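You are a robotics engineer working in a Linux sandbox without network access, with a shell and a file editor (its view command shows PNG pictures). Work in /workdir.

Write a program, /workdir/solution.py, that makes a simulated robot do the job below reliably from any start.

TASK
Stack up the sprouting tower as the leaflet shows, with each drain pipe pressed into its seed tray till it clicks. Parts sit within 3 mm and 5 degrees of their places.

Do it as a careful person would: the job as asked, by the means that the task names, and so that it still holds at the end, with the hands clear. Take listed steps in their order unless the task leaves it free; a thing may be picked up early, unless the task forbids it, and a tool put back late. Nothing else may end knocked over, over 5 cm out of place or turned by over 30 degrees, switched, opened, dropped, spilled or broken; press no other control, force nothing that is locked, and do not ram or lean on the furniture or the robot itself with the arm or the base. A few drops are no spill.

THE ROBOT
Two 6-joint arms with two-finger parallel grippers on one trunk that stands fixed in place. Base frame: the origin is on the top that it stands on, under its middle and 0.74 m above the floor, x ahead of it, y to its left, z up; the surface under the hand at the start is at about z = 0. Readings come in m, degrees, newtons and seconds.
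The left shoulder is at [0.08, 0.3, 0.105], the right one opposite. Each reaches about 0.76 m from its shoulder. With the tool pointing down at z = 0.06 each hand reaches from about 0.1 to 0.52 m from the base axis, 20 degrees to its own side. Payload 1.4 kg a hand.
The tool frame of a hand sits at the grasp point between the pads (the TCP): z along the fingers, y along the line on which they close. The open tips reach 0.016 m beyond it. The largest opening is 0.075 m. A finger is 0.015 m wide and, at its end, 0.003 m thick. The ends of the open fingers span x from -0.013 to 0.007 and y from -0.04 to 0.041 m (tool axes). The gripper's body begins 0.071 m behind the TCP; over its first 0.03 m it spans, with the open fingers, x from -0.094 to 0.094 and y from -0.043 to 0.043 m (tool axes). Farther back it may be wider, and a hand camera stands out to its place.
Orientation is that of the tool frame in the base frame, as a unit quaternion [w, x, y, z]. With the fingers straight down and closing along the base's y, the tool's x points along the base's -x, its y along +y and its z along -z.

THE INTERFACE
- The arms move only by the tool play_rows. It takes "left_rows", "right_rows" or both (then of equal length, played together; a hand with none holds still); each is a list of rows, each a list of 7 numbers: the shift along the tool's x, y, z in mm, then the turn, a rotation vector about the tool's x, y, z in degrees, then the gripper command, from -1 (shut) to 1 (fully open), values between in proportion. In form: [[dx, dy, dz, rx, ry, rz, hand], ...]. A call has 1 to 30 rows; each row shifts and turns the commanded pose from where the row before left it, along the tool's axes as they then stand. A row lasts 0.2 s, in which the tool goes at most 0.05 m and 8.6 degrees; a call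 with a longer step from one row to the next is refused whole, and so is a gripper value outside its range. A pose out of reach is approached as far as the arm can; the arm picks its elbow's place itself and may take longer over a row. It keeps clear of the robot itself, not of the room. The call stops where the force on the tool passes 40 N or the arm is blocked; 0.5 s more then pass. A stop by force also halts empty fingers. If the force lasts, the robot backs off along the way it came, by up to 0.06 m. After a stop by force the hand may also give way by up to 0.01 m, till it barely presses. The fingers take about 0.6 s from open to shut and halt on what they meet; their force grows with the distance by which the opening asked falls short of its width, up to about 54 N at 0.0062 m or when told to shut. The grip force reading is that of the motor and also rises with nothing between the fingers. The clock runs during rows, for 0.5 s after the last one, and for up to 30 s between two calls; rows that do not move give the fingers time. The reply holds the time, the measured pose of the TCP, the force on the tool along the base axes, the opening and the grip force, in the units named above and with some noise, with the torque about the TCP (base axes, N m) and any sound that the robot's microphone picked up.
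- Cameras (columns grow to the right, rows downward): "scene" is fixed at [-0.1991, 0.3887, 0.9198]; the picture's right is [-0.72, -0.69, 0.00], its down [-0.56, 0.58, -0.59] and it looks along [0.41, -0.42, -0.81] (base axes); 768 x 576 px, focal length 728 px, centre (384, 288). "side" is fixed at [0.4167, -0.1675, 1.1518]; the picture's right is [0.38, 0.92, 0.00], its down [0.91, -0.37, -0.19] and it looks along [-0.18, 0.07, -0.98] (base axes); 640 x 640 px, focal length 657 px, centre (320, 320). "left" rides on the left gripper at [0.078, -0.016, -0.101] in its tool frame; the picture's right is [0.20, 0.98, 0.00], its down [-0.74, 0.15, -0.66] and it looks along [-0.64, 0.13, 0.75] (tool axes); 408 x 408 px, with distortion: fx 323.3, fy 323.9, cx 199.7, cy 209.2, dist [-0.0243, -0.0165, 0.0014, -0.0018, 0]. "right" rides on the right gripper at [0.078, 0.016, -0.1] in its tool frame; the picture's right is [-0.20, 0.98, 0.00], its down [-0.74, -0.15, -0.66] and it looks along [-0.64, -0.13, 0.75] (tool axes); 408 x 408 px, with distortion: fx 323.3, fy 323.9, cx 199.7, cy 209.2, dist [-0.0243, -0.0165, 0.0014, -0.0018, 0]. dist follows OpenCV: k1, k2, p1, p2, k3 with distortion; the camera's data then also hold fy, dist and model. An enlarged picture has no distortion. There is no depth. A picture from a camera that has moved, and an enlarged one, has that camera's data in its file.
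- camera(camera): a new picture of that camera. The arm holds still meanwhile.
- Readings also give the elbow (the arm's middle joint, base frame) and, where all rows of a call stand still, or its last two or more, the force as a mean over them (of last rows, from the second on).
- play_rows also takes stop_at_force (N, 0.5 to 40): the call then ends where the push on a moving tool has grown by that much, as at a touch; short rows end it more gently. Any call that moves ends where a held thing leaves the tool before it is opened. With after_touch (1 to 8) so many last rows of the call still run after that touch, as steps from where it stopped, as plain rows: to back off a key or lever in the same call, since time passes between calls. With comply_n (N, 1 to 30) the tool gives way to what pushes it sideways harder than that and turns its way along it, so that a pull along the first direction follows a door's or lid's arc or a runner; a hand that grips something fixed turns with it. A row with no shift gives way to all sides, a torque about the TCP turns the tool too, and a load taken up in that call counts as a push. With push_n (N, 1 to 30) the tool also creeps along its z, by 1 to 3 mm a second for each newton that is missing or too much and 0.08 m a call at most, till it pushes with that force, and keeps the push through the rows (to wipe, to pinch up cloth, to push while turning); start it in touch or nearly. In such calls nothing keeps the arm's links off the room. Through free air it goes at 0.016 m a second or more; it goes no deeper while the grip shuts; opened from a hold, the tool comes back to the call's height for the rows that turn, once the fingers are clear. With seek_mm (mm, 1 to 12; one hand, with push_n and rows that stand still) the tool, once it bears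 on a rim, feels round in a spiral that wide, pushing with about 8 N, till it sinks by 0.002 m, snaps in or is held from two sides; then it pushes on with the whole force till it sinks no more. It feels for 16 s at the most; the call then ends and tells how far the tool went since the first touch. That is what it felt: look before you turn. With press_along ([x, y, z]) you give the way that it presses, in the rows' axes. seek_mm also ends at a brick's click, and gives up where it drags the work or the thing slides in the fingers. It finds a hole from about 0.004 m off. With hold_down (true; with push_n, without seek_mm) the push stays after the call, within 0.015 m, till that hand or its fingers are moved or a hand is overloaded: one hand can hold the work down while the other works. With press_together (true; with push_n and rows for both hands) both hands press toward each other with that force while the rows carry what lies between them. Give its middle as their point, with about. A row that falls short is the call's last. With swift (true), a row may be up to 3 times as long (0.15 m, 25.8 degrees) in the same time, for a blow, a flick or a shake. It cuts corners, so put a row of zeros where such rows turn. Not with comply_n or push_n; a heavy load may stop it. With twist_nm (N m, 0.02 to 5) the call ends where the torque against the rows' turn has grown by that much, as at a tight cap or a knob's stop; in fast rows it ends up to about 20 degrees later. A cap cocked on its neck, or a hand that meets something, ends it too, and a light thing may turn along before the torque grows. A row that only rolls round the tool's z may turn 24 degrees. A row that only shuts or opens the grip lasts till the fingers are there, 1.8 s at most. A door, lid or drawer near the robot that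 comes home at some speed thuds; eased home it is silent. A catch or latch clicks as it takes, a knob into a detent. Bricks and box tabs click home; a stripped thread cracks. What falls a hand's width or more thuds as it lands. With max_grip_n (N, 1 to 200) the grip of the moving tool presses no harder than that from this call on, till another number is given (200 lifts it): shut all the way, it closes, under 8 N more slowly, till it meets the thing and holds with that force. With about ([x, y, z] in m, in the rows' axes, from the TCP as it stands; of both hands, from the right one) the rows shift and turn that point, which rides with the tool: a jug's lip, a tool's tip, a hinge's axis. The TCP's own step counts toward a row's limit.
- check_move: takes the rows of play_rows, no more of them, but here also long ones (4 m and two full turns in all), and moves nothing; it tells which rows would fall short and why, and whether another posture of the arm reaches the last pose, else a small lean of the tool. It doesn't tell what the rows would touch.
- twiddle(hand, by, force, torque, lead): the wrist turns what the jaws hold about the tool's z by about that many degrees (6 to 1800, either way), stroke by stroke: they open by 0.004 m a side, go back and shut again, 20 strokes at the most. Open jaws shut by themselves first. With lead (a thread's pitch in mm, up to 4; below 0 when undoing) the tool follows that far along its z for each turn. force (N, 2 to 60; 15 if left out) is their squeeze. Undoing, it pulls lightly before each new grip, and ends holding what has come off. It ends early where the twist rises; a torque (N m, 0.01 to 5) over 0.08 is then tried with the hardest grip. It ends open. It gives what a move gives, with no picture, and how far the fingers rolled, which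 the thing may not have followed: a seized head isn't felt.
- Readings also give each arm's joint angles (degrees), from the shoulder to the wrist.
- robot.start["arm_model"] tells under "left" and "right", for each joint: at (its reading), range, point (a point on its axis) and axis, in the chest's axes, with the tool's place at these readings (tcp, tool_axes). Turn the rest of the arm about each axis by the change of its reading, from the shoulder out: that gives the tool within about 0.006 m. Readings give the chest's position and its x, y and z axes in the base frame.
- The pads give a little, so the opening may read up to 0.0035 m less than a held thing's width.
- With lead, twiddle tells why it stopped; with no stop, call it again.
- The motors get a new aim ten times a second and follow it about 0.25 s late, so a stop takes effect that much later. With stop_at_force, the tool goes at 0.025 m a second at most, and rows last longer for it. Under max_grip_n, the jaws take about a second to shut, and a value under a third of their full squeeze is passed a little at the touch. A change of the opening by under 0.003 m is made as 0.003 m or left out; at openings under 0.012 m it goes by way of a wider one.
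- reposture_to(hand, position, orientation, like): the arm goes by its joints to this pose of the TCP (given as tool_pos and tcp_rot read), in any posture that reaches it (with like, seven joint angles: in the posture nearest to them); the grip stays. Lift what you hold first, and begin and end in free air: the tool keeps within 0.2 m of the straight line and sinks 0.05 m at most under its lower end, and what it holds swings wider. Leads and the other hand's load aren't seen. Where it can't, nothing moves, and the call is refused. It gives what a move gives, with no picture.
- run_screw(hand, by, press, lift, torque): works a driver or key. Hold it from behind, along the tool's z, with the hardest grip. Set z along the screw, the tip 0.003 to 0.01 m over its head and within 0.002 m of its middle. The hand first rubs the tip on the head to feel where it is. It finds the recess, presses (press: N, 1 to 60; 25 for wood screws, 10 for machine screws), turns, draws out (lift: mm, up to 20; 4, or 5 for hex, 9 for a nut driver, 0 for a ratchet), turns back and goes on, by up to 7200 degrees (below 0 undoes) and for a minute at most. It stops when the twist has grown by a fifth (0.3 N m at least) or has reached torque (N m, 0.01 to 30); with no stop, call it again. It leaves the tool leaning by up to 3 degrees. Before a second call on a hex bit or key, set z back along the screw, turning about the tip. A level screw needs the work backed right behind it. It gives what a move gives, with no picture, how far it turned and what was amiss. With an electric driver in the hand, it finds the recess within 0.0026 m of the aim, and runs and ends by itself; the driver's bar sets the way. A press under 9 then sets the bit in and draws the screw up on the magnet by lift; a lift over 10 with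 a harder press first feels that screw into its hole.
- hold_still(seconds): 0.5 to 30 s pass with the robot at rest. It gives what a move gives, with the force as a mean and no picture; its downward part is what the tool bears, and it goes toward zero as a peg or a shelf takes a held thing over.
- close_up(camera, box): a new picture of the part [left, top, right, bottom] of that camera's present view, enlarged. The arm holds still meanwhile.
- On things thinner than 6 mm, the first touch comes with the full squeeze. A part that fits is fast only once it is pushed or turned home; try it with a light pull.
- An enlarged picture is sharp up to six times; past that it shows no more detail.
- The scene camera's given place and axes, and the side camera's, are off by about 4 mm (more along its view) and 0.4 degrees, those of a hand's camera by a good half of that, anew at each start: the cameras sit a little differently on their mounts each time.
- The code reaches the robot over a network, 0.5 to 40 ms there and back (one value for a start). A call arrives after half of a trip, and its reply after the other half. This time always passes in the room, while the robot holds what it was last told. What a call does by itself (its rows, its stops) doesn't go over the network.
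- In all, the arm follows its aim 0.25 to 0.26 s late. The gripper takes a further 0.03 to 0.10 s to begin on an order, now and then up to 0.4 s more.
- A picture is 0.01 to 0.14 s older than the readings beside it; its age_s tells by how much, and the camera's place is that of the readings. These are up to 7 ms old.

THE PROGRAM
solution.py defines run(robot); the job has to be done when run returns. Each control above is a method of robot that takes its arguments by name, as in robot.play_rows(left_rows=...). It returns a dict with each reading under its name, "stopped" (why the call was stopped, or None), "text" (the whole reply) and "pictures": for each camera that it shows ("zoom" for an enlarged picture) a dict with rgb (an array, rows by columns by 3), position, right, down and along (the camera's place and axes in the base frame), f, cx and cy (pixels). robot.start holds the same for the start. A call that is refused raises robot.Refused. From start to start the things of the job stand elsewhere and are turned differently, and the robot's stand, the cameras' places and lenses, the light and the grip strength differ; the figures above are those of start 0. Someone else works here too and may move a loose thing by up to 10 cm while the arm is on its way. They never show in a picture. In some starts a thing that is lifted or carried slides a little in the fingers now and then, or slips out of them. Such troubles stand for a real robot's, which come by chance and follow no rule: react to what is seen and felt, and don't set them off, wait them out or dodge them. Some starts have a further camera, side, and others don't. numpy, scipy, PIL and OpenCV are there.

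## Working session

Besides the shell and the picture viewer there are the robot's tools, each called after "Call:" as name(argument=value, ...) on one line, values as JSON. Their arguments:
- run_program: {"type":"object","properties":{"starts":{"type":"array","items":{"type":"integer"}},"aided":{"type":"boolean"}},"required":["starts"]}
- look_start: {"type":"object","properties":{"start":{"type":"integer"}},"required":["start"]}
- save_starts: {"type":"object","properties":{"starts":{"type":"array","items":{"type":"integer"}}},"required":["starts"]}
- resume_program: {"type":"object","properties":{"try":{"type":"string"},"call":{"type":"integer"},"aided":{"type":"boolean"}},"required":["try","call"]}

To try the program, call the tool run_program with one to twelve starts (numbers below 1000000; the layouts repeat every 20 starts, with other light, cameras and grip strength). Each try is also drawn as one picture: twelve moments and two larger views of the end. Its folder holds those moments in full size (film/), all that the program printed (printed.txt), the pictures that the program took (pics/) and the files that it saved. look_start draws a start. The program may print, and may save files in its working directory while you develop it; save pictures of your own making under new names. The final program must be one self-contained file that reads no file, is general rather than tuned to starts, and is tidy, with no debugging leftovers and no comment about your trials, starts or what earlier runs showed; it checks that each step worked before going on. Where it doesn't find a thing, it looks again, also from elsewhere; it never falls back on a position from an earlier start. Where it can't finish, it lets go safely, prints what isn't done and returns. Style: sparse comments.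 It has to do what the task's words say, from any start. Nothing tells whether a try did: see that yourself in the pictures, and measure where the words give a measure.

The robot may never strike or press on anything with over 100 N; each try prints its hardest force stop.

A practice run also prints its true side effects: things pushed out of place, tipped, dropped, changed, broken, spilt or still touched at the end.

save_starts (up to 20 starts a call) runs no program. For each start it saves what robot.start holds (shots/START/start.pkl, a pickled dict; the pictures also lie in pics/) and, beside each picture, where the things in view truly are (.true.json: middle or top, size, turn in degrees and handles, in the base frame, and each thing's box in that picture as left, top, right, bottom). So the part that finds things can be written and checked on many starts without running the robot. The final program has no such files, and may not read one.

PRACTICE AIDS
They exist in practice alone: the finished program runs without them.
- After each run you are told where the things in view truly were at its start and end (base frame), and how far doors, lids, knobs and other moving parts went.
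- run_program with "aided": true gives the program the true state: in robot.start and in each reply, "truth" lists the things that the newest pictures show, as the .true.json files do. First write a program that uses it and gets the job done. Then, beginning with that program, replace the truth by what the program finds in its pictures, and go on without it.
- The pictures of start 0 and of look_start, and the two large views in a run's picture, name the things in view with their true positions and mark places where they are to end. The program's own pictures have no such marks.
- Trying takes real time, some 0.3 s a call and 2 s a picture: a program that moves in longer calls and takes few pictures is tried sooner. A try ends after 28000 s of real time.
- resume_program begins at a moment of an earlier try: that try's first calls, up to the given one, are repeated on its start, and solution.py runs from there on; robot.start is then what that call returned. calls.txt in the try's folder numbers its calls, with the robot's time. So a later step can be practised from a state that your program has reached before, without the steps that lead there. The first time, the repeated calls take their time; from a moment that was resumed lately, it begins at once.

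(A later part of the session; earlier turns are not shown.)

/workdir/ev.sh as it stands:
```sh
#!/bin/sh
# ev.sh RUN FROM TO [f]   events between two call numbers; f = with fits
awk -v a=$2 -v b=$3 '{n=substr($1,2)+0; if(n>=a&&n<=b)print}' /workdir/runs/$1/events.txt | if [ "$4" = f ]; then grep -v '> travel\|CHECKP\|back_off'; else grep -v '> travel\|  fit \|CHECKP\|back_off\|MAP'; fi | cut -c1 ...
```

```bash
cd /workdir && cat dev/ov.py; python3 dev/ov.py 4 450 019_start53:655,660,670,681 019_start58:42,63,66,53 && echo ok
```

```text
# ov.py COLS SIZE run:n,n ...   all final fits of a picture, drawn on it
exec(open('/workdir/dev/run.py').read())
def draw(view,fits,size):
    k=size/view.size[0];im=cv2.resize((255*(view.rgb[:,:,::-1]/255)**0.8).astype(np.uint8),None,fx=k,fy=k,interpolation=cv2.INTER_CUBIC)
    for i,(b,others) in enumerate(fits):
        e=Edges(b,[view],others,3,300,True)
        if e.n:
            like=(e.strength*np.exp(-0.5*(e.at/0.8)**2)).max(1)
            for u,l in zip(e.uv*k,like): cv2.circle(im,(int(u[0]*16-8),int(u[1]*16-8)),16,(255,0,255) if l<0.3 else ((255,255,0),(0,255,255),(255,128,0))[i%3],-1,cv2.LINE_AA,4)
        cv2.putText(im,f"{b.shape.name} {getattr(b,'score',0):.2f}",(4,14+16*i),0,0.5,(0,0,255),1)
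    return im
def montage(ims,cols):
    h=max(i.shape[0] for i in ims);ims=[np.pad(i,((0,h-i.shape[0]),(0,0),(0,0))) for i in ims]
    while len(ims)%cols: ims.append(ims[0]*0)
    cv2.imwrite('/tmp/m.png',np.vstack([np.hstack(ims[i:i+cols]) for i in range(0,len(ims),cols)]))
if __name__=='__main__':
    ims=[]
    for a in sys.argv[3:]:
        run,ns=a.split(':');R=Run(run)
        for n in map(int,ns.split(',')):
            last=[]
            for f in R.fits:
                if n in f['n']: last=[(b,o) for b,o in last if b.shape is not f['out'].shape or np.linalg.norm(b.middle-f['out'].middle)>0.02]+[(f['out'],f['others'])]
            ims.append(draw(R.view(n),last,int(sys.argv[2])));cv2.putText(ims[-1],str(n),(int(sys.argv[2])-50,14),0,0.5,(0,0,255),1)
    montage(ims,int(sys.argv[1]))
ok
```

View /tmp/m.png

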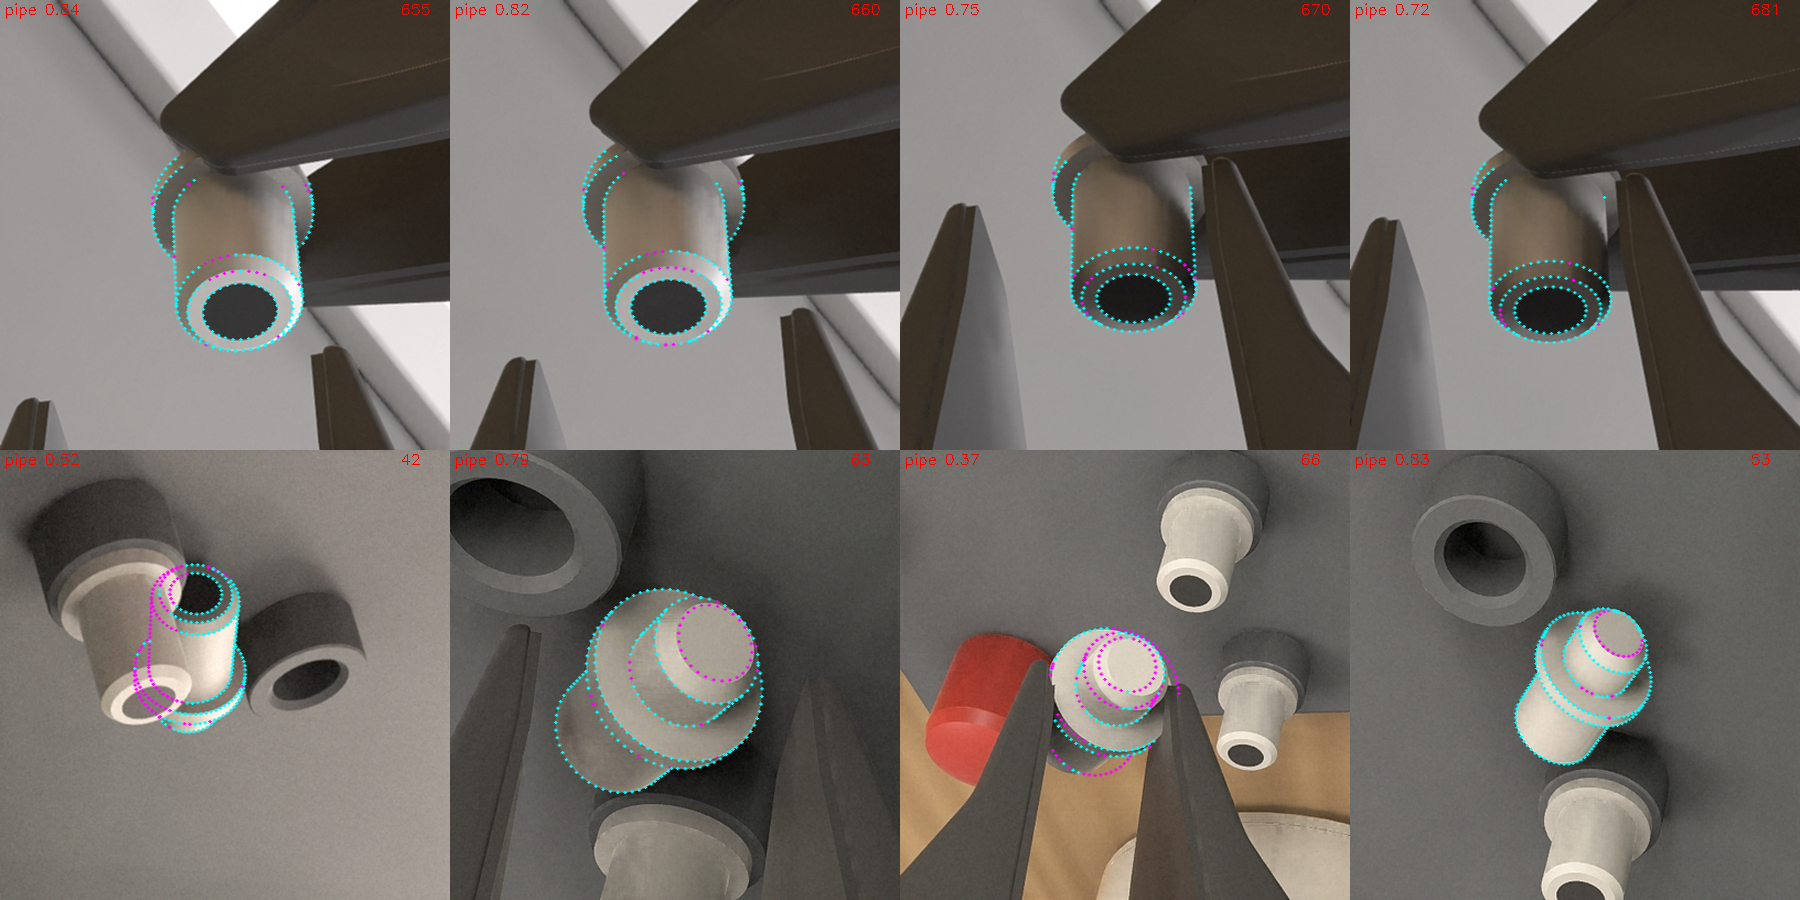

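```bash
cd /workdir && W=170 ./ev.sh 019_start65 760 800 f | grep -v "survey\|fit scan" | tail -24;  W=170 ./ev.sh 019_start69 925 945 f | grep -v "survey" | tail -24; W=170 ./ev.sh 019_start62 100 104 f | tail; python3 dev/ov.py 4 450 019_start65:770,771,783,784 019_start69:936 019_start62:102,103,104 2>&1 | tail -1
```

```text
[762 769s] < meeting ([-53.805 -24.68  153.266 -38.727 -10.801 -17.835] hold4 [-0.026 -0.002  0.02 ]) cpu 0.2
[765 776s]      fit check_load pipe 0.69 n145 d0.50 moved [ 0.1 -0.3  0.3] 0.2
[770 786s]      fit hand_over pipe 0.33 n190 d0.89 moved [ 0.7  0.4 -0.2] 4.6
[770 786s]      fit hand_over pipe 0.33 n190 d0.68 moved [ 0. -0.  0.] 0.4
[771 786s]      fit hand_over pipe 0.22 n142 d1.03 moved [ 0.4  0.  -0.4] 2.1
[771 786s]      fit hand_over pipe 0.24 n139 d0.74 moved [ 0.1  0.  -0.1] 0.3
[771 786s] Setback: the pipe can't be seen in the other hand
[773 786s] > hand_over left
[773 786s] > meeting left right
[773 786s] < meeting ([-46.751  -3.686 134.087 -41.326  -5.084 -30.825] hold4 [-0.027 -0.002  0.02 ]) cpu 0.5
[778 799s]      fit check_load pipe 0.69 n145 d0.50 moved [ 0.  -0.1  0.1] 0.1
[783 807s]      fit hand_over pipe 0.37 n212 d0.92 moved [-1.9 -5.3  1.7] 3.4
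[783 807s]      fit hand_over pipe 0.38 n212 d0.68 moved [-0.2 -0.3  0.2] 0.2
[784 807s]      fit hand_over pipe 0.28 n160 d1.15 moved [ 1.   4.1 -2.3] 3.7
[784 807s]      fit hand_over pipe 0.30 n158 d0.78 moved [ 0.3  0.3 -0.4] 1.1
[784 807s] Setback: the pipe can't be seen in the other hand
[786 807s] > hand_over left
[786 807s] > meeting left right
[786 807s] < meeting ([-57.664 -49.93  162.958 -21.492   2.938 -34.264] hold4 [-0.026  0.001  0.023]) cpu 0.5
[791 820s]      fit check_load pipe 0.67 n145 d0.50 moved [ 0.  -0.1  0. ] 0.0
[796 830s]      fit hand_over pipe 0.76 n193 d0.49 moved [-0.1  0.4 -0.3] 0.4
[796 830s]      fit hand_over pipe 0.76 n193 d0.45 moved [-0.  0. -0.] 0.0
[797 832s] > close_in right pipe@[0.246 0.05  0.227]/41,-119
[799 834s]      fit close_in pipe 0.79 n213 d0.38 moved [-0.2 -0.7  3.2] 0.2
[926 846s] > choose lid
[926 846s] < choose (lid@[ 0.27  -0.242  0.024]/0,12 right hold3) cpu 0.1
[926 846s] > fetch lid@[ 0.27  -0.242  0.024]/0,12 right
[929 852s] > sight right lid@[ 0.281 -0.243  0.024]/0,12
[930 852s]      fit refind lid 0.68 n161 moved [-0.  -0.1 -4.9] 2.2
[930 852s] < sight lid@[ 0.281 -0.243  0.02 ]/3,3 cpu 0.3
[931 854s] > close_in right lid@[ 0.281 -0.243  0.02 ]/3,3
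[933 856s]      fit close_in lid 0.71 n152 d0.23 moved [0.6 1.5 1.4] 0.2
[934 857s]     TRUE lid@[ 0.297 -0.295  0.024]/0
[936 858s]      fit close_in lid 0.10 n163 d0.67 moved [ 0.3 -1.1  0.5] 1.7
[936 858s] Setback: the lid is not where it was
[940 860s] > choose lid
[940 860s] < choose (lid@[ 0.284 -0.297  0.024]/0,54 right hold4) cpu 0.1
[940 860s] > fetch lid@[ 0.284 -0.297  0.024]/0,54 right
[943 864s] > sight right lid@[ 0.294 -0.296  0.024]/0,54
[944 864s]      fit refind lid 0.71 n132 moved [ 0.  -0.  -5.5] 2.2
[944 864s] < sight lid@[ 0.294 -0.296  0.019]/2,-1 cpu 0.3
[945 865s] > close_in right lid@[ 0.294 -0.296  0.019]/2,-1
[102 163s]      fit sight pipe 0.52 n247 d0.76 moved [ 0.3 -0.3 -0.2] 0.1
[102 163s]      fit sight pipe 0.23 n192 d0.89 moved [ 0.   0.  -0.1] 0.5
[103 163s]      fit sight pipe 0.42 n247 d1.36 moved [ 1.4 -2.9 -8.5] 2.9
[103 163s]      fit sight pipe 0.51 n247 d0.76 moved [ 0.1 -0.1 -0.1] 0.1
[103 163s]      fit sight pipe 0.25 n192 d0.88 moved [0.  0.  0.1] 0.4
[104 163s]      fit sight pipe 0.41 n247 d1.39 moved [ 4.6 -7.8 -8.2] 2.9
[104 163s]      fit sight pipe 0.51 n247 d0.76 moved [ 0.2 -0.2 -0.1] 0.2
[104 163s]      fit sight pipe 0.24 n203 d0.86 moved [-0.1  0.1  0. ] 1.2
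[104 163s] Setback: the pipe has gone from its place
[104 163s] > survey (tray) <function Job.advanc
```

```bash
cd /workdir && wc -l src/*.py dev/hook.py solution.py && ls
```

```text
   140 src/a_base.py
   214 src/b_shapes.py
   276 src/c_fit.py
   251 src/d_arm.py
   186 src/e_find.py
   222 src/f_plan.py
   166 src/g_room.py
   830 src/h_job.py
   136 dev/hook.py
  2421 solution.py
  4842 total
__pycache__
build.sh
dev
ev.sh
mont.py
pics
runs
shots
show.py
solution.py
src
start0
```

```bash
cd /workdir && cat src/h_job.py
```

```text
# ---------------------------------------------------------------- the job

STEPS = [TRAY, PIPE, MESH, BELL] * 3 + [LID]
FOOT, FLOOR, BOSS, PLUG = 0.008, 0.012, 0.0165, 0.007
WATCHING_ROOM = 0.31
OVER_THE_FINGERS = np.array([-0.37, 0, 0.93])  # where a hand's camera sees best
RIM_GLARE = 0.0007  # a tray in the tower looks this much nearer than it is
DETOUR = 20.0  # the cost of putting a part down on its way
LEFT_HANDICAP = {TRAY: DETOUR, LID: DETOUR}  # at the tower the left arm is stretched far, and the right one watches badly
STIFFNESS = np.array([80.0, 80.0, 80.0, 10.0, 10.0, 10.0])


def seat_of(shape, base):
    """The height of a part's seat over the origin of the basin or tray that takes it, how far above the seat it
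    first meets an edge, and how far above the seat the fingers let it go."""
    if shape in (TRAY, LID):
        return base.shape.high - FOOT, FOOT, 0.0015
    return {PIPE: (BOSS - PLUG, PLUG, 0.0015), MESH: (FLOOR, TRAY.high - FLOOR, 0.003), BELL: (FLOOR, 0.021, 0.0065)}[shape]


def seated(shape, base):
    return body_at(shape, base.at(seat_of(shape, base)[0]), base.axis)


def offset_in(base, body):
    """A body's distance from another's axis, its height along it, and the angle between their axes."""
    p = apply(inv(base.T), body.origin)
    return math.hypot(p[0], p[1]), p[2], angle(base.axis, body.axis)


def squared(held, hold):
    """A part's pose in the tool's frame, once the flat of the fingers has set it straight."""
    middle = [held.middle[0], hold.body.middle[1], held.middle[2]]
    axis = held.axis * ([0, 1, 0] if abs(hold.body.axis[1]) > 0.9 else [1, 0, 1])
    return body_at(held.shape, middle, axis, held.shape.middle[2])


def rest_posture(side, outward, radius, height, lean):
    yaw = outward if side == "left" else -outward
    return inverse(side, pose(tool_axes(yaw, lean), arm_base(side) + heading(yaw) * radius + UP * height))[0]


class Job:
    def __init__(self, robot):
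        self.room, link = Room(), Link(robot)
        self.left, self.right = self.arms = [Arm(link, "left"), Arm(link, "right")]
        self.cameras = [Camera(link, name) for name in ("scene", "side") if name in robot.start["pictures"]]
        self.rest = {arm: rest_posture(arm.side, 70, 0.17, 0.19, 12) for arm in self.arms}
        self.tried, self.dropped, self.rng = [], False, np.random.default_rng(0)

    def other(self, arm):
        return self.left if arm is self.right else self.right

    @staticmethod
    def solids(arm, margin=0.0):
        return arm_solids(arm.side, arm.q, arm.opening, margin) + ([arm.held.moved(arm.T)] if arm.held else [])

    def surroundings(self, arm, leave_out=()):
        """The things that an arm must keep clear of, and the faces that they stand on."""
        room, shift = self.room, translation(arm.offset)
        things = [s.moved(shift) for s in room.fixtures + room.loose + room.tower if s not in leave_out]
        return things, [s.moved(shift) for s in room.supports]

    def obstacles(self, arm):
        """All that is in an arm's way. Loose things may have been moved, so it keeps above their height everywhere."""
        things, supports = self.surroundings(arm)
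        return Obstacles(things + supports + self.solids(self.other(arm), 0.005) + [CLUTTER])

    def try_travel(self, arm, goal):
        corners = find_path(arm.side, arm.q, goal, arm.opening, arm.held, self.obstacles(arm))
        if corners is not None:
            arm.sweep(corners)
        return corners is not None

    def travel(self, arm, goal):
        if not self.try_travel(arm, goal):
            raise Setback(f"no free path for the {arm.side} arm")

    def visit(self, arm, goal):
        """Take an empty hand to a posture that it can do without, if there is ample room."""
        return self.obstacles(arm).clearance(arm_points(arm.side, goal, OPEN), 0.03) >= 0.03 and self.try_travel(arm, goal)

    def hover(self, arm, T, way, least, most):
        """Travel to a pose from which the tool can go straight in to T; an empty hand keeps that place well in view."""
        obstacles, things, options = self.obstacles(arm), Obstacles(self.surroundings(arm)[0]), []
        backward = -T[:3, 2] / max(-T[:3, 2] @ way, 0.7) - way
        for lift, share in itertools.product(np.linspace(least, most, 5), (0,) if arm.held else (0, 0.5, 1)):
            above = within_reach(arm.side, shifted(T, (way + backward * share) * lift))
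            if above is not None:
                q = inverse(arm.side, above)[0]
                room = obstacles.clearance(arm_points(arm.side, q, arm.opening, arm.held), 1.5 * TRAVEL_ROOM)
                cost = 0.15 * lift - room - min(room, 0.015)
                if not arm.held:
                    cost += 0.3 * max(np.linalg.norm(apply(inv(above), T[:3, 3])[:2] - [0.005, 0]) - 0.015, 0)
                    cost += 0.03 * things.hide(apply(above, arm.mount[:3, 3]), apply(T, [0, 0, 0.012]))
                options.append((cost, q))
        if not options:
            raise Setback("the way in is out of reach")
        self.travel(arm, min(options, key=lambda o: o[0])[1])

    def withdraw(self, arm, shift):
        arm.exit = None
        path = [within_reach(arm.side, T, 1.0) for T in line(arm.T, shifted(arm.T, shift), 0.008)]
        path = [inverse(arm.side, T)[0] for T in path if T is not None]
        if path:
            arm.follow(path)

    def park(self, arm):
        if np.abs(arm.q - self.rest[arm]).max() > 5:
            self.travel(arm, self.rest[arm])

    # ---- looking

    def calibrate(self, arm):
        """Find where the hand's camera truly sits, from where it sees the fingertips."""
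        rays = {}
        for outward in (12, 55, 75, 0, -68, -80, 35, 100):
            if not self.visit(arm, rest_posture(arm.side, outward, 0.19, 0.17, 5)):
                continue
            for s in {1, -1} - set(rays):
                tip = np.array([0.007, s * (arm.opening / 2 + 0.0016), 0.0155])
                view = arm.look(apply(arm.T, [tip]))
                uv = fingertip(view)
                if uv is not None:
                    ray = unit(view.ray(uv)) @ arm.T[:3, :3]
                    rays[s] = (np.eye(3) - np.outer(ray, ray), tip)
            if len(rays) == 2:
                eye = np.linalg.solve(sum(P for P, _ in rays.values()), sum(P @ tip for P, tip in rays.values()))
                if max(np.linalg.norm(P @ (eye - tip)) for P, tip in rays.values()) < 0.0004:
                    arm.mount, arm.blind = pose(arm.mount[:3, :3], eye), 0.0004
                    return
                rays = {}

    def arms_in(self, camera):
        shift = translation(camera.offset - (self.left.offset + self.right.offset) / 2)
        return [s.moved(shift) for arm in self.arms for s in self.solids(arm)]

    def glance(self):
        """Bring the map up to date with the fixed cameras."""
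        wanted = [BASIN] if any(arm.held for arm in self.arms) else COUNT
        for camera in self.cameras:
            view = self.room.view(camera, self.arms_in(camera))
            if camera is not self.cameras[0]:
                self.room.register(camera, view)
            self.room.forget_moved(camera, view)
            self.room.search(camera, view, wanted)

    def survey(self, wanted, enough, rounds=3):
        """Look for the wanted kinds of part from one place after another, till there is enough."""
        self.glance()
        if enough():
            return
        for arm in self.arms:
            self.park(arm)
        self.glance()
        looks = [(self.left, -35), (self.right, -40), (self.right, 15), (self.left, -65), (self.left, -8), (self.right, 50),
                 (self.right, -12), (self.right, -70)]
        for radius, lean in ((0.17, 3), (0.33, 10), (0.1, -10))[:rounds]:
            for arm, outward in looks:
                if not enough() and not arm.held:
                    self.park(self.other(arm))
                    arm.set_opening(OPEN)
                    if self.visit(arm, rest_posture(arm.side, outward, radius, 0.17 if lean > 0 else 0.13, lean)):
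                        view = self.room.view(arm, self.solids(self.other(arm)))
                        self.room.register(arm, view)
                        self.room.search(arm, view, wanted, 0.022)

    def vantage(self, point):
        """Take a hand to where its camera looks down on a point with nothing in the way; gives that arm."""
        options = []
        for arm in self.arms:
            self.park(arm)
            target, things = point + arm.offset, Obstacles(self.surroundings(arm)[0])
            for yaw, radius, height, lean in self.rng.uniform([-25, 0.1, 0.09, -15], [25, 0.45, 0.3, 35], (1500, 4)):
                yaw += bearing(target - arm_base(arm.side))
                T = pose(tool_axes(yaw, lean), arm_base(arm.side) + heading(yaw) * radius + UP * height)
                (q, margin), eye = inverse(arm.side, T), apply(T, arm.mount[:3, 3])
                aside = angle(target - eye, T[:3, :3] @ OVER_THE_FINGERS)
                if margin > 4 and aside < 14:
                    cost = (aside / 12) ** 2 + (angle(eye - target, UP) / 25) ** 2 + (np.linalg.norm(eye - target) / 0.07 - 3.5) ** 2
                    options.append((cost + 8 * things.hide(eye, target), arm, q))
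        for _, arm, q in sorted(options, key=lambda o: o[0])[:30]:
            arm.set_opening(OPEN)
            if self.visit(arm, q):
                return arm
        raise Setback("no place from which to look")

    def examine(self, part):
        """Make a part out afresh, from near by."""
        arm = self.vantage(part.middle)
        view = self.room.view(arm, self.solids(self.other(arm)))
        self.room.register(arm, view, part.middle)
        self.room.loose.remove(part)
        self.room.search(arm, view, [part.shape], 0.022)

    def search_tower(self):
        """Look for a missing part that has fallen into the tower or on to it."""
        room, top = self.room, self.base().at(self.base().shape.high)
        arm = self.vantage(top)
        base = self.base().moved(translation(arm.offset if arm.tower_offset is None else arm.tower_offset))
        view = arm.look(hull(base, 0.035))
        outline = room.outline(base)
        base = base.moved(slide(view, outline))
        seen = refind(base, view, self.tower_at, outline[0].shape)
        base = seen if seen.score > 0.45 else base
        for shape in room.missing():
            level = base.at(FLOOR + 0.01) if shape.small else seated(shape, base).middle
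            hiders = [] if shape in (TRAY, LID) else [base] + room.contents(base)
            for spot in colour_spots(view, shape, open_mask(view, view.hiders + hiders, level[2]), room.contents(base), level[2]):
                if np.linalg.norm(spot - level) < TRAY.radius:
                    close = arm.look(hull(body_at(shape, spot, UP, shape.middle[2]), 0.014))
                    found = identify(close, shape, spot, hiders, 0.008)
                    coloured = colour_mask(close, shape.colour)[silhouette(close, found) > 0].mean()
                    if found.score > 0.55 and found.seen > 60 and (shape.small or coloured > 0.8):
                        room.loose.append(found.moved(carrying(base, self.base())))
                        break

    def prepare(self):
        scene = self.cameras[0]
        self.room.find_furniture(scene.look(None, self.arms_in(scene)), scene.offset)
        area = np.array([(x, y, 0.02) for x in np.linspace(0.18, 0.52, 8) for y in np.linspace(-0.55, 0.33, 20)])
        for arm in self.arms:
            arm.sync()
            self.calibrate(arm)
            things, options = Obstacles(self.surroundings(arm)[0]), []
            for outward, (radius, lean, cost) in itertools.product((70, 90), ((0.22, 20, 0), (0.17, 12, 3), (0.38, 25, 6))):
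                q = rest_posture(arm.side, outward, radius, 0.19, lean)
                hidden = np.min([s.first_hit(scene.T[:3, 3], area) for s in arm_solids(arm.side, q, OPEN)], 0) < 1
                options.append((cost + outward / 20 + hidden.sum() - 3000 * things.clearance(arm_points(arm.side, q, OPEN), 0.05), q))
            self.rest[arm] = min(options, key=lambda o: o[0])[1]
            self.park(arm)
        for camera in self.cameras:
            self.room.find_furniture(camera.look(None, self.arms_in(camera)), camera.offset)
        self.survey(COUNT, lambda: all(shape.small for shape in self.room.missing()), 1)
        return True

    # ---- choosing

    def base(self):
        return self.room.base()

    def tower_at(self, base):
        """The top of the tower but for its topmost basin or tray, given where that one is seen."""
        return self.room.contents(base) + self.room.tiers(base)[1:2]

    def placing(self, arm, held, opening, least=3.0):
        """The cost and the tool pose of putting a held part on its seat."""
        base = self.base().moved(translation(arm.offset))
        height, entry, release = seat_of(held.shape, base)
        if held.shape in (TRAY, LID) and np.linalg.norm((base.origin - arm_base(self.other(arm).side))[:2]) < WATCHING_ROOM:
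            return np.inf, None
        things, supports = self.surroundings(arm, [b for b in self.room.tower if b.shape not in (BASIN, TRAY)])
        seat = body_at(held.shape, base.at(height + release - 0.001), base.axis)
        lifts = (entry - release + 0.006, entry + 0.025)
        cost, T = best_pose(arm.side, held, seat, base.axis, lifts, opening, Obstacles(things), Obstacles(supports), least=least)
        if T is not None and held.shape is PIPE:
            lever = jacobian(arm.side, inverse(arm.side, T)[0], seat.origin)[2, 3:5] * 180 / math.pi
            cost += (np.linalg.norm(lever) / 0.025) ** 2
        return cost, T

    def picking(self, arm, part, hold, extra=(), least=3.0):
        """The cost and the tool pose of taking a part; there may be extra things in the way."""
        body = part.moved(translation(arm.offset))
        things, supports = self.surroundings(arm, [part])
        things += [b.moved(translation(arm.offset)) for b in extra]
        lifts = (0.012 if part.middle[2] > 0.05 else min(0.02, 1.3 * part.extent), 0.035, 0.05)
        return best_pose(arm.side, hold.body, body, way_out(body), lifts, hold.opening, Obstacles(things), Obstacles(supports),
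                         least=least, eye=arm.mount[:3, 3] if part.shape.small else None)

    def ways(self, shape):
        """For each arm and hold, what it costs to get a part that is taken so on to its seat."""
        direct = {(arm, hold): self.placing(arm, hold.body, hold.opening)[0] + LEFT_HANDICAP.get(shape, 3) * (arm is self.left)
                  for arm in self.arms for hold in HOLDS[shape] if hold.use == "place"}
        costs = {}
        for arm in self.arms:
            passed_on = 3 + min(cost + h.cost for (a, h), cost in direct.items() if a is not arm)
            for hold in HOLDS[shape]:
                onward = passed_on if hold.use == "pass" else direct.get((arm, hold), DETOUR)
< truncated lines 281-546 >
...ter, q):
                return spotter.relax()
        raise Setback("no place from which to watch the tower")

    def watch(self, spotter, arm, seen, base):
        """A picture from the side of the part over the tower, which shows how the two arms' readings differ."""
        hiders = [s.moved(carrying(arm.held.moved(arm.T), seen)) for s in arm_solids(arm.side, arm.q, arm.opening, 0.002)]
        view = spotter.look(np.vstack([hull(base, 0.004), hull(seen, 0.008)]), hiders)
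        seen = fit(seen, [view], 0.003, 2, [base])
        shifts = np.outer([0, -0.013, 0.013], seen.middle - view.eye)
        seen = likeliest(track(seen.moved(translation(d)), [view], 0.001, 1, [base]) for d in shifts)
        if seen.score < 0.45:
            raise Setback(f"the {seen.shape.name} can't be seen over the tower")
        self.between_arms = carrying(arm.held.moved(arm.T), seen)
        return seen, view

    def find_tower(self, spotter, arm, base):
        """See the tower from the side: gives its top tier, and that tier moved a little toward the basin's axis."""
        room = self.room
        seen = self.check_load(arm).moved(carrying(self.base().moved(translation(arm.offset)), base))
        view = spotter.look(np.vstack([hull(base, 0.04), hull(seen, 0.04)]))
        turn = slide(view, room.outline(base) + [seen])
        outline = room.outline(base.moved(turn))
        seen = refind(seen.moved(turn), view, outline[:1])
        base = refind(base.moved(turn), view, lambda b: [seen] + self.tower_at(b), outline[0].shape)
        seen, view = self.watch(spotter, arm, seen, base)
        views, ray = [view], base.middle - view.eye
        if base.shape is TRAY:
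            views.append(spotter.look(np.vstack([hull(b, 0.004) for b in room.tiers(base)[1:]]), view.hiders))
        tiers, support = max((fit_stack(room.tiers(base.moved(translation(ray * s))), views, lambda b: [seen] + room.contents(b))
                              for s in (0, -0.02, 0.02)), key=lambda r: r[1])
        if support < 30:
            raise Setback("the tower is not where it was")
        base = tiers[0]
        flat = np.eye(3) - np.outer(base.axis, base.axis)
        glare = unit(flat @ ray) * RIM_GLARE * (base.shape is TRAY)
        inward = 0.7 * (flat @ (tiers[-1].middle - base.middle) - glare)
        print("   stack", round(support), np.round(inward / 0.7 * 1e3, 1))
        return base, base.moved(translation(glare + unit(inward) * min(np.linalg.norm(inward), 0.0008)))

    def sight_seat(self, arm, base, first):
        """See the held part and the tray that takes it; gives that tray and the body to centre on."""
        shape, body = arm.held.shape, arm.held.moved(arm.T)
        views = [arm.look()]
        if first:
            outline = self.room.outline(base)
            base = base.moved(slide(views[0], outline, [body]))
            base = refind(base, views[0], lambda b: [body] + self.tower_at(b), outline[0].shape)
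        if shape.small:
            views.append(arm.look(np.vstack([hull(body, 0.006), hull(body_at(HUB, base.at(FLOOR), base.axis), 0.004)])))
        body = self.check_load(arm, views[-1], [base] + self.tower_at(base))
        for used, shift, tilt in ((views[:1], 0.002, 1.5), (views, 0.0012, 1)):
            base = track(base, used, shift, tilt, lambda b: [body] + self.tower_at(b))
        if base.score < 0.45 or base.support < 10:
            raise Setback("the tower is not where it was")
        if shape is BELL:
            hub = body_at(HUB, base.at(FLOOR), base.axis)
            hub = track(hub, views[1:], leeway(0.0004, base.T[:3, :2] * 0.0012), 0.3, [base, body] + self.tower_at(base)[:1])
            if hub.score > 0.45:
                return base, body_at(TRAY, hub.at(HUB.high), base.axis, FLOOR + HUB.high)
        return base, base

    def place(self, arm, T):
        shape, hold, spotter = arm.held.shape, arm.hold, self.other(arm)
        stacked = shape in (TRAY, LID)
        base = target = self.base().moved(translation(arm.offset))
        height, entry, release = seat_of(shape, base)
        level = release + 0.4 * max(entry - 0.01, 0)
        top = entry + 0.003 + 3.7 * shape.radius * (entry + 0.005 - level)
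        clear, size = base.shape.high - height - release, 0.0006 if shape.small else 0.0007
        self.park(spotter)
        self.hover(arm, T, base.axis, clear + 0.025, clear + 0.05)
        if stacked:
            self.post(spotter, arm, T)
            offset = spotter.offset if spotter.tower_offset is None else spotter.tower_offset
            watched, mark = self.find_tower(spotter, arm, self.base().moved(translation(offset)))
            base = target = mark.moved(inv(self.between_arms))
        else:
            base, target = self.sight_seat(arm, base, True)
        if np.linalg.norm(base.origin - self.base().origin - arm.offset) > (0.04 if arm.tower_offset is None else 0.022):
            raise Setback("the tower is not where it was")
        arm.tower_offset = base.origin - self.base().origin
        arm.offset = arm.tower_offset.copy()
        arm.exit = base.axis * (clear + 0.035 + 0.015 * stacked)
        tolerance = leeway(size, base.axis * 0.0012)

        def look(sunk=False):
            nonlocal base, target
            if stacked and sunk:
                self.check_load(arm)
            elif stacked:
                seen, view = self.watch(spotter, arm, self.check_load(arm).moved(self.between_arms), watched)
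                if track(watched, [view], 0.001, 0.3, [seen] + self.tower_at(watched)).score < 0.25:
                    raise Setback("the tower is not where it was")
                base = target = mark.moved(inv(self.between_arms))
            else:
                base, target = self.sight_seat(arm, base, False)
            aside, above, lean = offset_in(target, arm.held.moved(arm.T))
            print(f"   look {aside * 1e3:.1f} {(above - height) * 1e3:.1f} {lean:.1f}")
            return aside, above - height

        def over_seat(gap):
            upright = carrying(arm.held.moved(T), body_at(shape, target.at(height + level), target.axis)) @ T
            return swung(arm.side, upright, arm.held.origin, target.axis * (gap - level))

        def centre():
            arm.glide(over_seat(top), 0.004)
            for n in range(6):
                aside, above = look()
                askew = np.linalg.norm(arm.error(over_seat(top), arm.held.origin)[3:])
                if n == 5 or aside < 1.4 * size and abs(above - top) < 0.002 and askew < 1.7:
                    return aside < 0.002
                arm.settle(over_seat(top), arm.held.origin, tolerance, 1.0)

        def lower(gap):
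            for n in range(3):
                if not arm.creep(target.at(height + gap), -target.axis, arm.held.origin, tolerance, 1.0):
                    return False
                aside, above = look(gap < entry)
                if above > gap + 0.003 or n == 2 or aside < 1.4 * size:
                    return above <= gap + 0.003 and aside < 0.003

        arm.glide(within_reach(arm.side, over_seat(top + 0.009), 1.0), 0.008)
        look()
        arm.clicked, stages = False, np.linspace(top, release, 2 + int((top - release) / 0.015))[1:]
        for _ in range(3):
            centred, home = centre(), base
            if centred and all(lower(gap) for gap in stages):
                break
        else:
            raise Setback(f"the {shape.name} did not go down to its seat")
        if shape is PIPE and not self.press(arm, -base.axis) and look()[1] > 0.0007:
            raise Setback("the pipe did not click home")
        if shape.small:
            middle = home if shape is PIPE else base
            arm.creep(middle.at(offset_in(middle, arm.held.moved(arm.T))[1]), -base.axis, arm.held.origin, tolerance, 1.0)
        arm.hold = arm.held = None
        arm.set_opening(hold.opening)
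        self.withdraw(arm, arm.exit)
        if stacked:
            self.inspect(spotter, shape, watched, self.solids(arm, 0.008))
        else:
            self.inspect(arm, shape, base, [])

    def inspect(self, eye, shape, base, hiders):
        """Enter the part that was let go into the tower if it sits as it should, else among the loose ones."""
        height = seat_of(shape, base)[0]
        views = [eye.look(np.vstack([hull(base, 0.006), hull(seated(shape, base), 0.006)]), hiders)]
        for shift, tilt in [(leeway(0.0002, views[0].T[:3, :2] * 0.001), 0.15)] if hiders else [(0.004, 2), (0.001, 1)]:
            base = track(base, views, shift, tilt, lambda b: [seated(shape, b)] + self.tower_at(b))
        if shape.small:
            views.append(eye.look(hull(seated(shape, base), 0.01)))
        others = [base] + self.tower_at(base)
        seen = track(seated(shape, base), views, 0.001, 2, others)
        if seen.score < 0.55:
            seen = likeliest([seen, track(track(seen, views, 0.004, 6, others), views, 0.001, 2, others)])
        aside, above, lean = offset_in(base, seen)
        print(f"   inspect {shape.name} {seen.score:.2f} {aside * 1e3:.1f} {(above - height) * 1e3:.1f} {lean:.1f}")
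        if seen.score > 0.45 and aside < 0.004 and abs(above - height) < 0.0025 and lean < (4 if shape.small else 2.8):
            self.room.tower.append(seated(shape, self.base()))
            return
        if seen.score > 0.45:
            self.room.loose.append(seen.moved(carrying(base, self.base())))
        self.dropped = True
        raise Setback(f"the {shape.name} does not sit right")

    def press(self, arm, way):
        """Push straight along the way, harder and harder, by aiming each soft joint past where it stands."""
        start, point = arm.q, apply(arm.T, arm.held.origin)
        for force in range(4, 37, 4):
            if not arm.clicked:
                torque = jacobian(arm.side, arm.q, point)[:3].T @ way * force * 180 / math.pi
                lead = np.degrees(torque / STIFFNESS) + arm.slip().mean(0) + STICTION * [0, 1, 0, 0, 0, 0]
                arm.play([forward(arm.side, start + lead)[0]] * 3)
                print("   press", force, np.round((apply(arm.T, arm.held.origin) - point) * 1e3, 1), arm.clicked)
        arm.relax()
        return arm.clicked

    def resting_place(self, arm):
        """A free spot from which the held part will be easy to take, in whichever way it can rest there."""
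        shape, rng, options = arm.held.shape, self.rng, []
        things, supports = map(Obstacles, self.surroundings(arm))
        costs, taller = self.ways(shape), [seated(TRAY, self.base())] * shape.small
        axes = resting_axes(shape)[2:] + [UP] * 12 + [-UP] * 4 * shape.small
        for _ in range(3000):
            point, axis = rng.uniform([0.14, -0.55, 0.0], [0.46, 0.33, 0.0]), rng.choice(axes)
            foot = np.array([[*(point + heading(a) * (shape.radius + 0.012) + arm.offset + UP * 0.009), 0] for a in range(0, 360, 30)])
            heights = [supports.clearance(foot[k:k + 1], 1) for k in range(len(foot))]
            room = things.clearance(np.vstack([foot, foot.mean(0)]), 0.04)
            if np.ptp(heights) > 0.001 or room < (0.025 if shape.small else 0.008):
                continue
            body = self.room.grounded(body_at(shape, point + UP * (0.005 + shape.middle[2]), axis, shape.middle[2]), point + UP)
            above = body.moved(translation(arm.offset + UP * 0.004))
            cost, T = best_pose(arm.side, arm.held, above, UP, (0.016, 0.05), arm.hold.opening, things, supports)
            if T is not None:
                onward = self.easiest(body, costs, DETOUR, taller)[0]
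                cost += 8 * ((abs(axis[2]) > 0.9) == (shape is PIPE)) + 20 * np.linalg.norm(point - [0.28, -0.05, 0.0]) - 50 * room
                options.append((cost + 2 * onward, onward < DETOUR, T, body))
                if sum(o[1] for o in options) > 11 or len(options) > 80:
                    break
        if not options:
            raise Setback(f"no place to put the {shape.name} down")
        return min(options, key=lambda o: o[0])[2:]

    def set_down(self, arm):
        T, body = self.resting_place(arm)
        opening = arm.hold.opening
        self.park(self.other(arm))
        self.hover(arm, T, UP, 0.04, 0.085)
        arm.exit = UP * 0.07
        arm.glide(shifted(T, UP * 0.008), 0.008)
        arm.glide(shifted(T, -UP * 0.008), 0.003, False)
        arm.hold = arm.held = None
        arm.set_opening(opening)
        self.room.loose.append(body)
        self.withdraw(arm, arm.exit)

    # ---- the steps

    def laden(self):
        return next((arm for arm in self.arms if arm.held), None)

    def back_off(self):
        for arm in self.arms:
            if arm.held is not None and arm.opening < (0.001 if arm.held.shape is TRAY else 0.004):
                arm.hold, arm.held, self.dropped = None, None, True
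            if arm.exit is not None:
                self.withdraw(arm, arm.exit)

    def persist(self, step, attempts):
        """Try a step till it says that it is done."""
        for _ in range(attempts):
            try:
                self.back_off()
                if step():
                    return True
            except Setback as setback:
                print(f"Setback: {setback}")
        return False

    def advance(self, shape):
        """One go at adding a part of this kind to the tower."""
        arm = self.laden()
        if arm or not self.room.tower:
            self.survey([BASIN], lambda: self.room.tower)
        if not self.room.tower:
            raise Setback("the basin is nowhere to be seen")
        if not arm:
            if self.dropped and self.room.missing():
                self.search_tower()
            self.survey([shape], lambda: self.room.parts(shape))
            arm = self.fetch(*(self.in_the_way(shape) or self.choose(shape)))
        arm.goes += 1
        wanted = arm.held.shape is shape and arm.goes <= 3
        if wanted and arm.hold.use == "pass":
            arm = self.hand_over(arm)
        relay = shape in LEFT_HANDICAP and arm is self.left and arm.goes == 1 and len(self.tried) < 4
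        if wanted and arm.hold.use == "place" and not relay:
            arm.offset = arm.offset if arm.tower_offset is None else arm.tower_offset.copy()
            T = self.placing(arm, arm.held, arm.hold.opening, 1.2)[1]
            if T is not None:
                self.place(arm, T)
                return True
        self.set_down(arm)

    def add(self, shape):
        self.tried = []
        return self.persist(lambda: self.advance(shape), 12)

    def leave(self):
        if self.laden():
            self.set_down(self.laden())
        for arm in self.arms:
            self.park(arm)
        return True


def run(robot):
    job = Job(robot)
    job.persist(job.prepare, 3)
    for n, shape in enumerate(STEPS):
        if not job.add(shape):
            print("Not done: " + ", ".join(s.name for s in STEPS[n:]))
            break
    job.persist(job.leave, 4)
```

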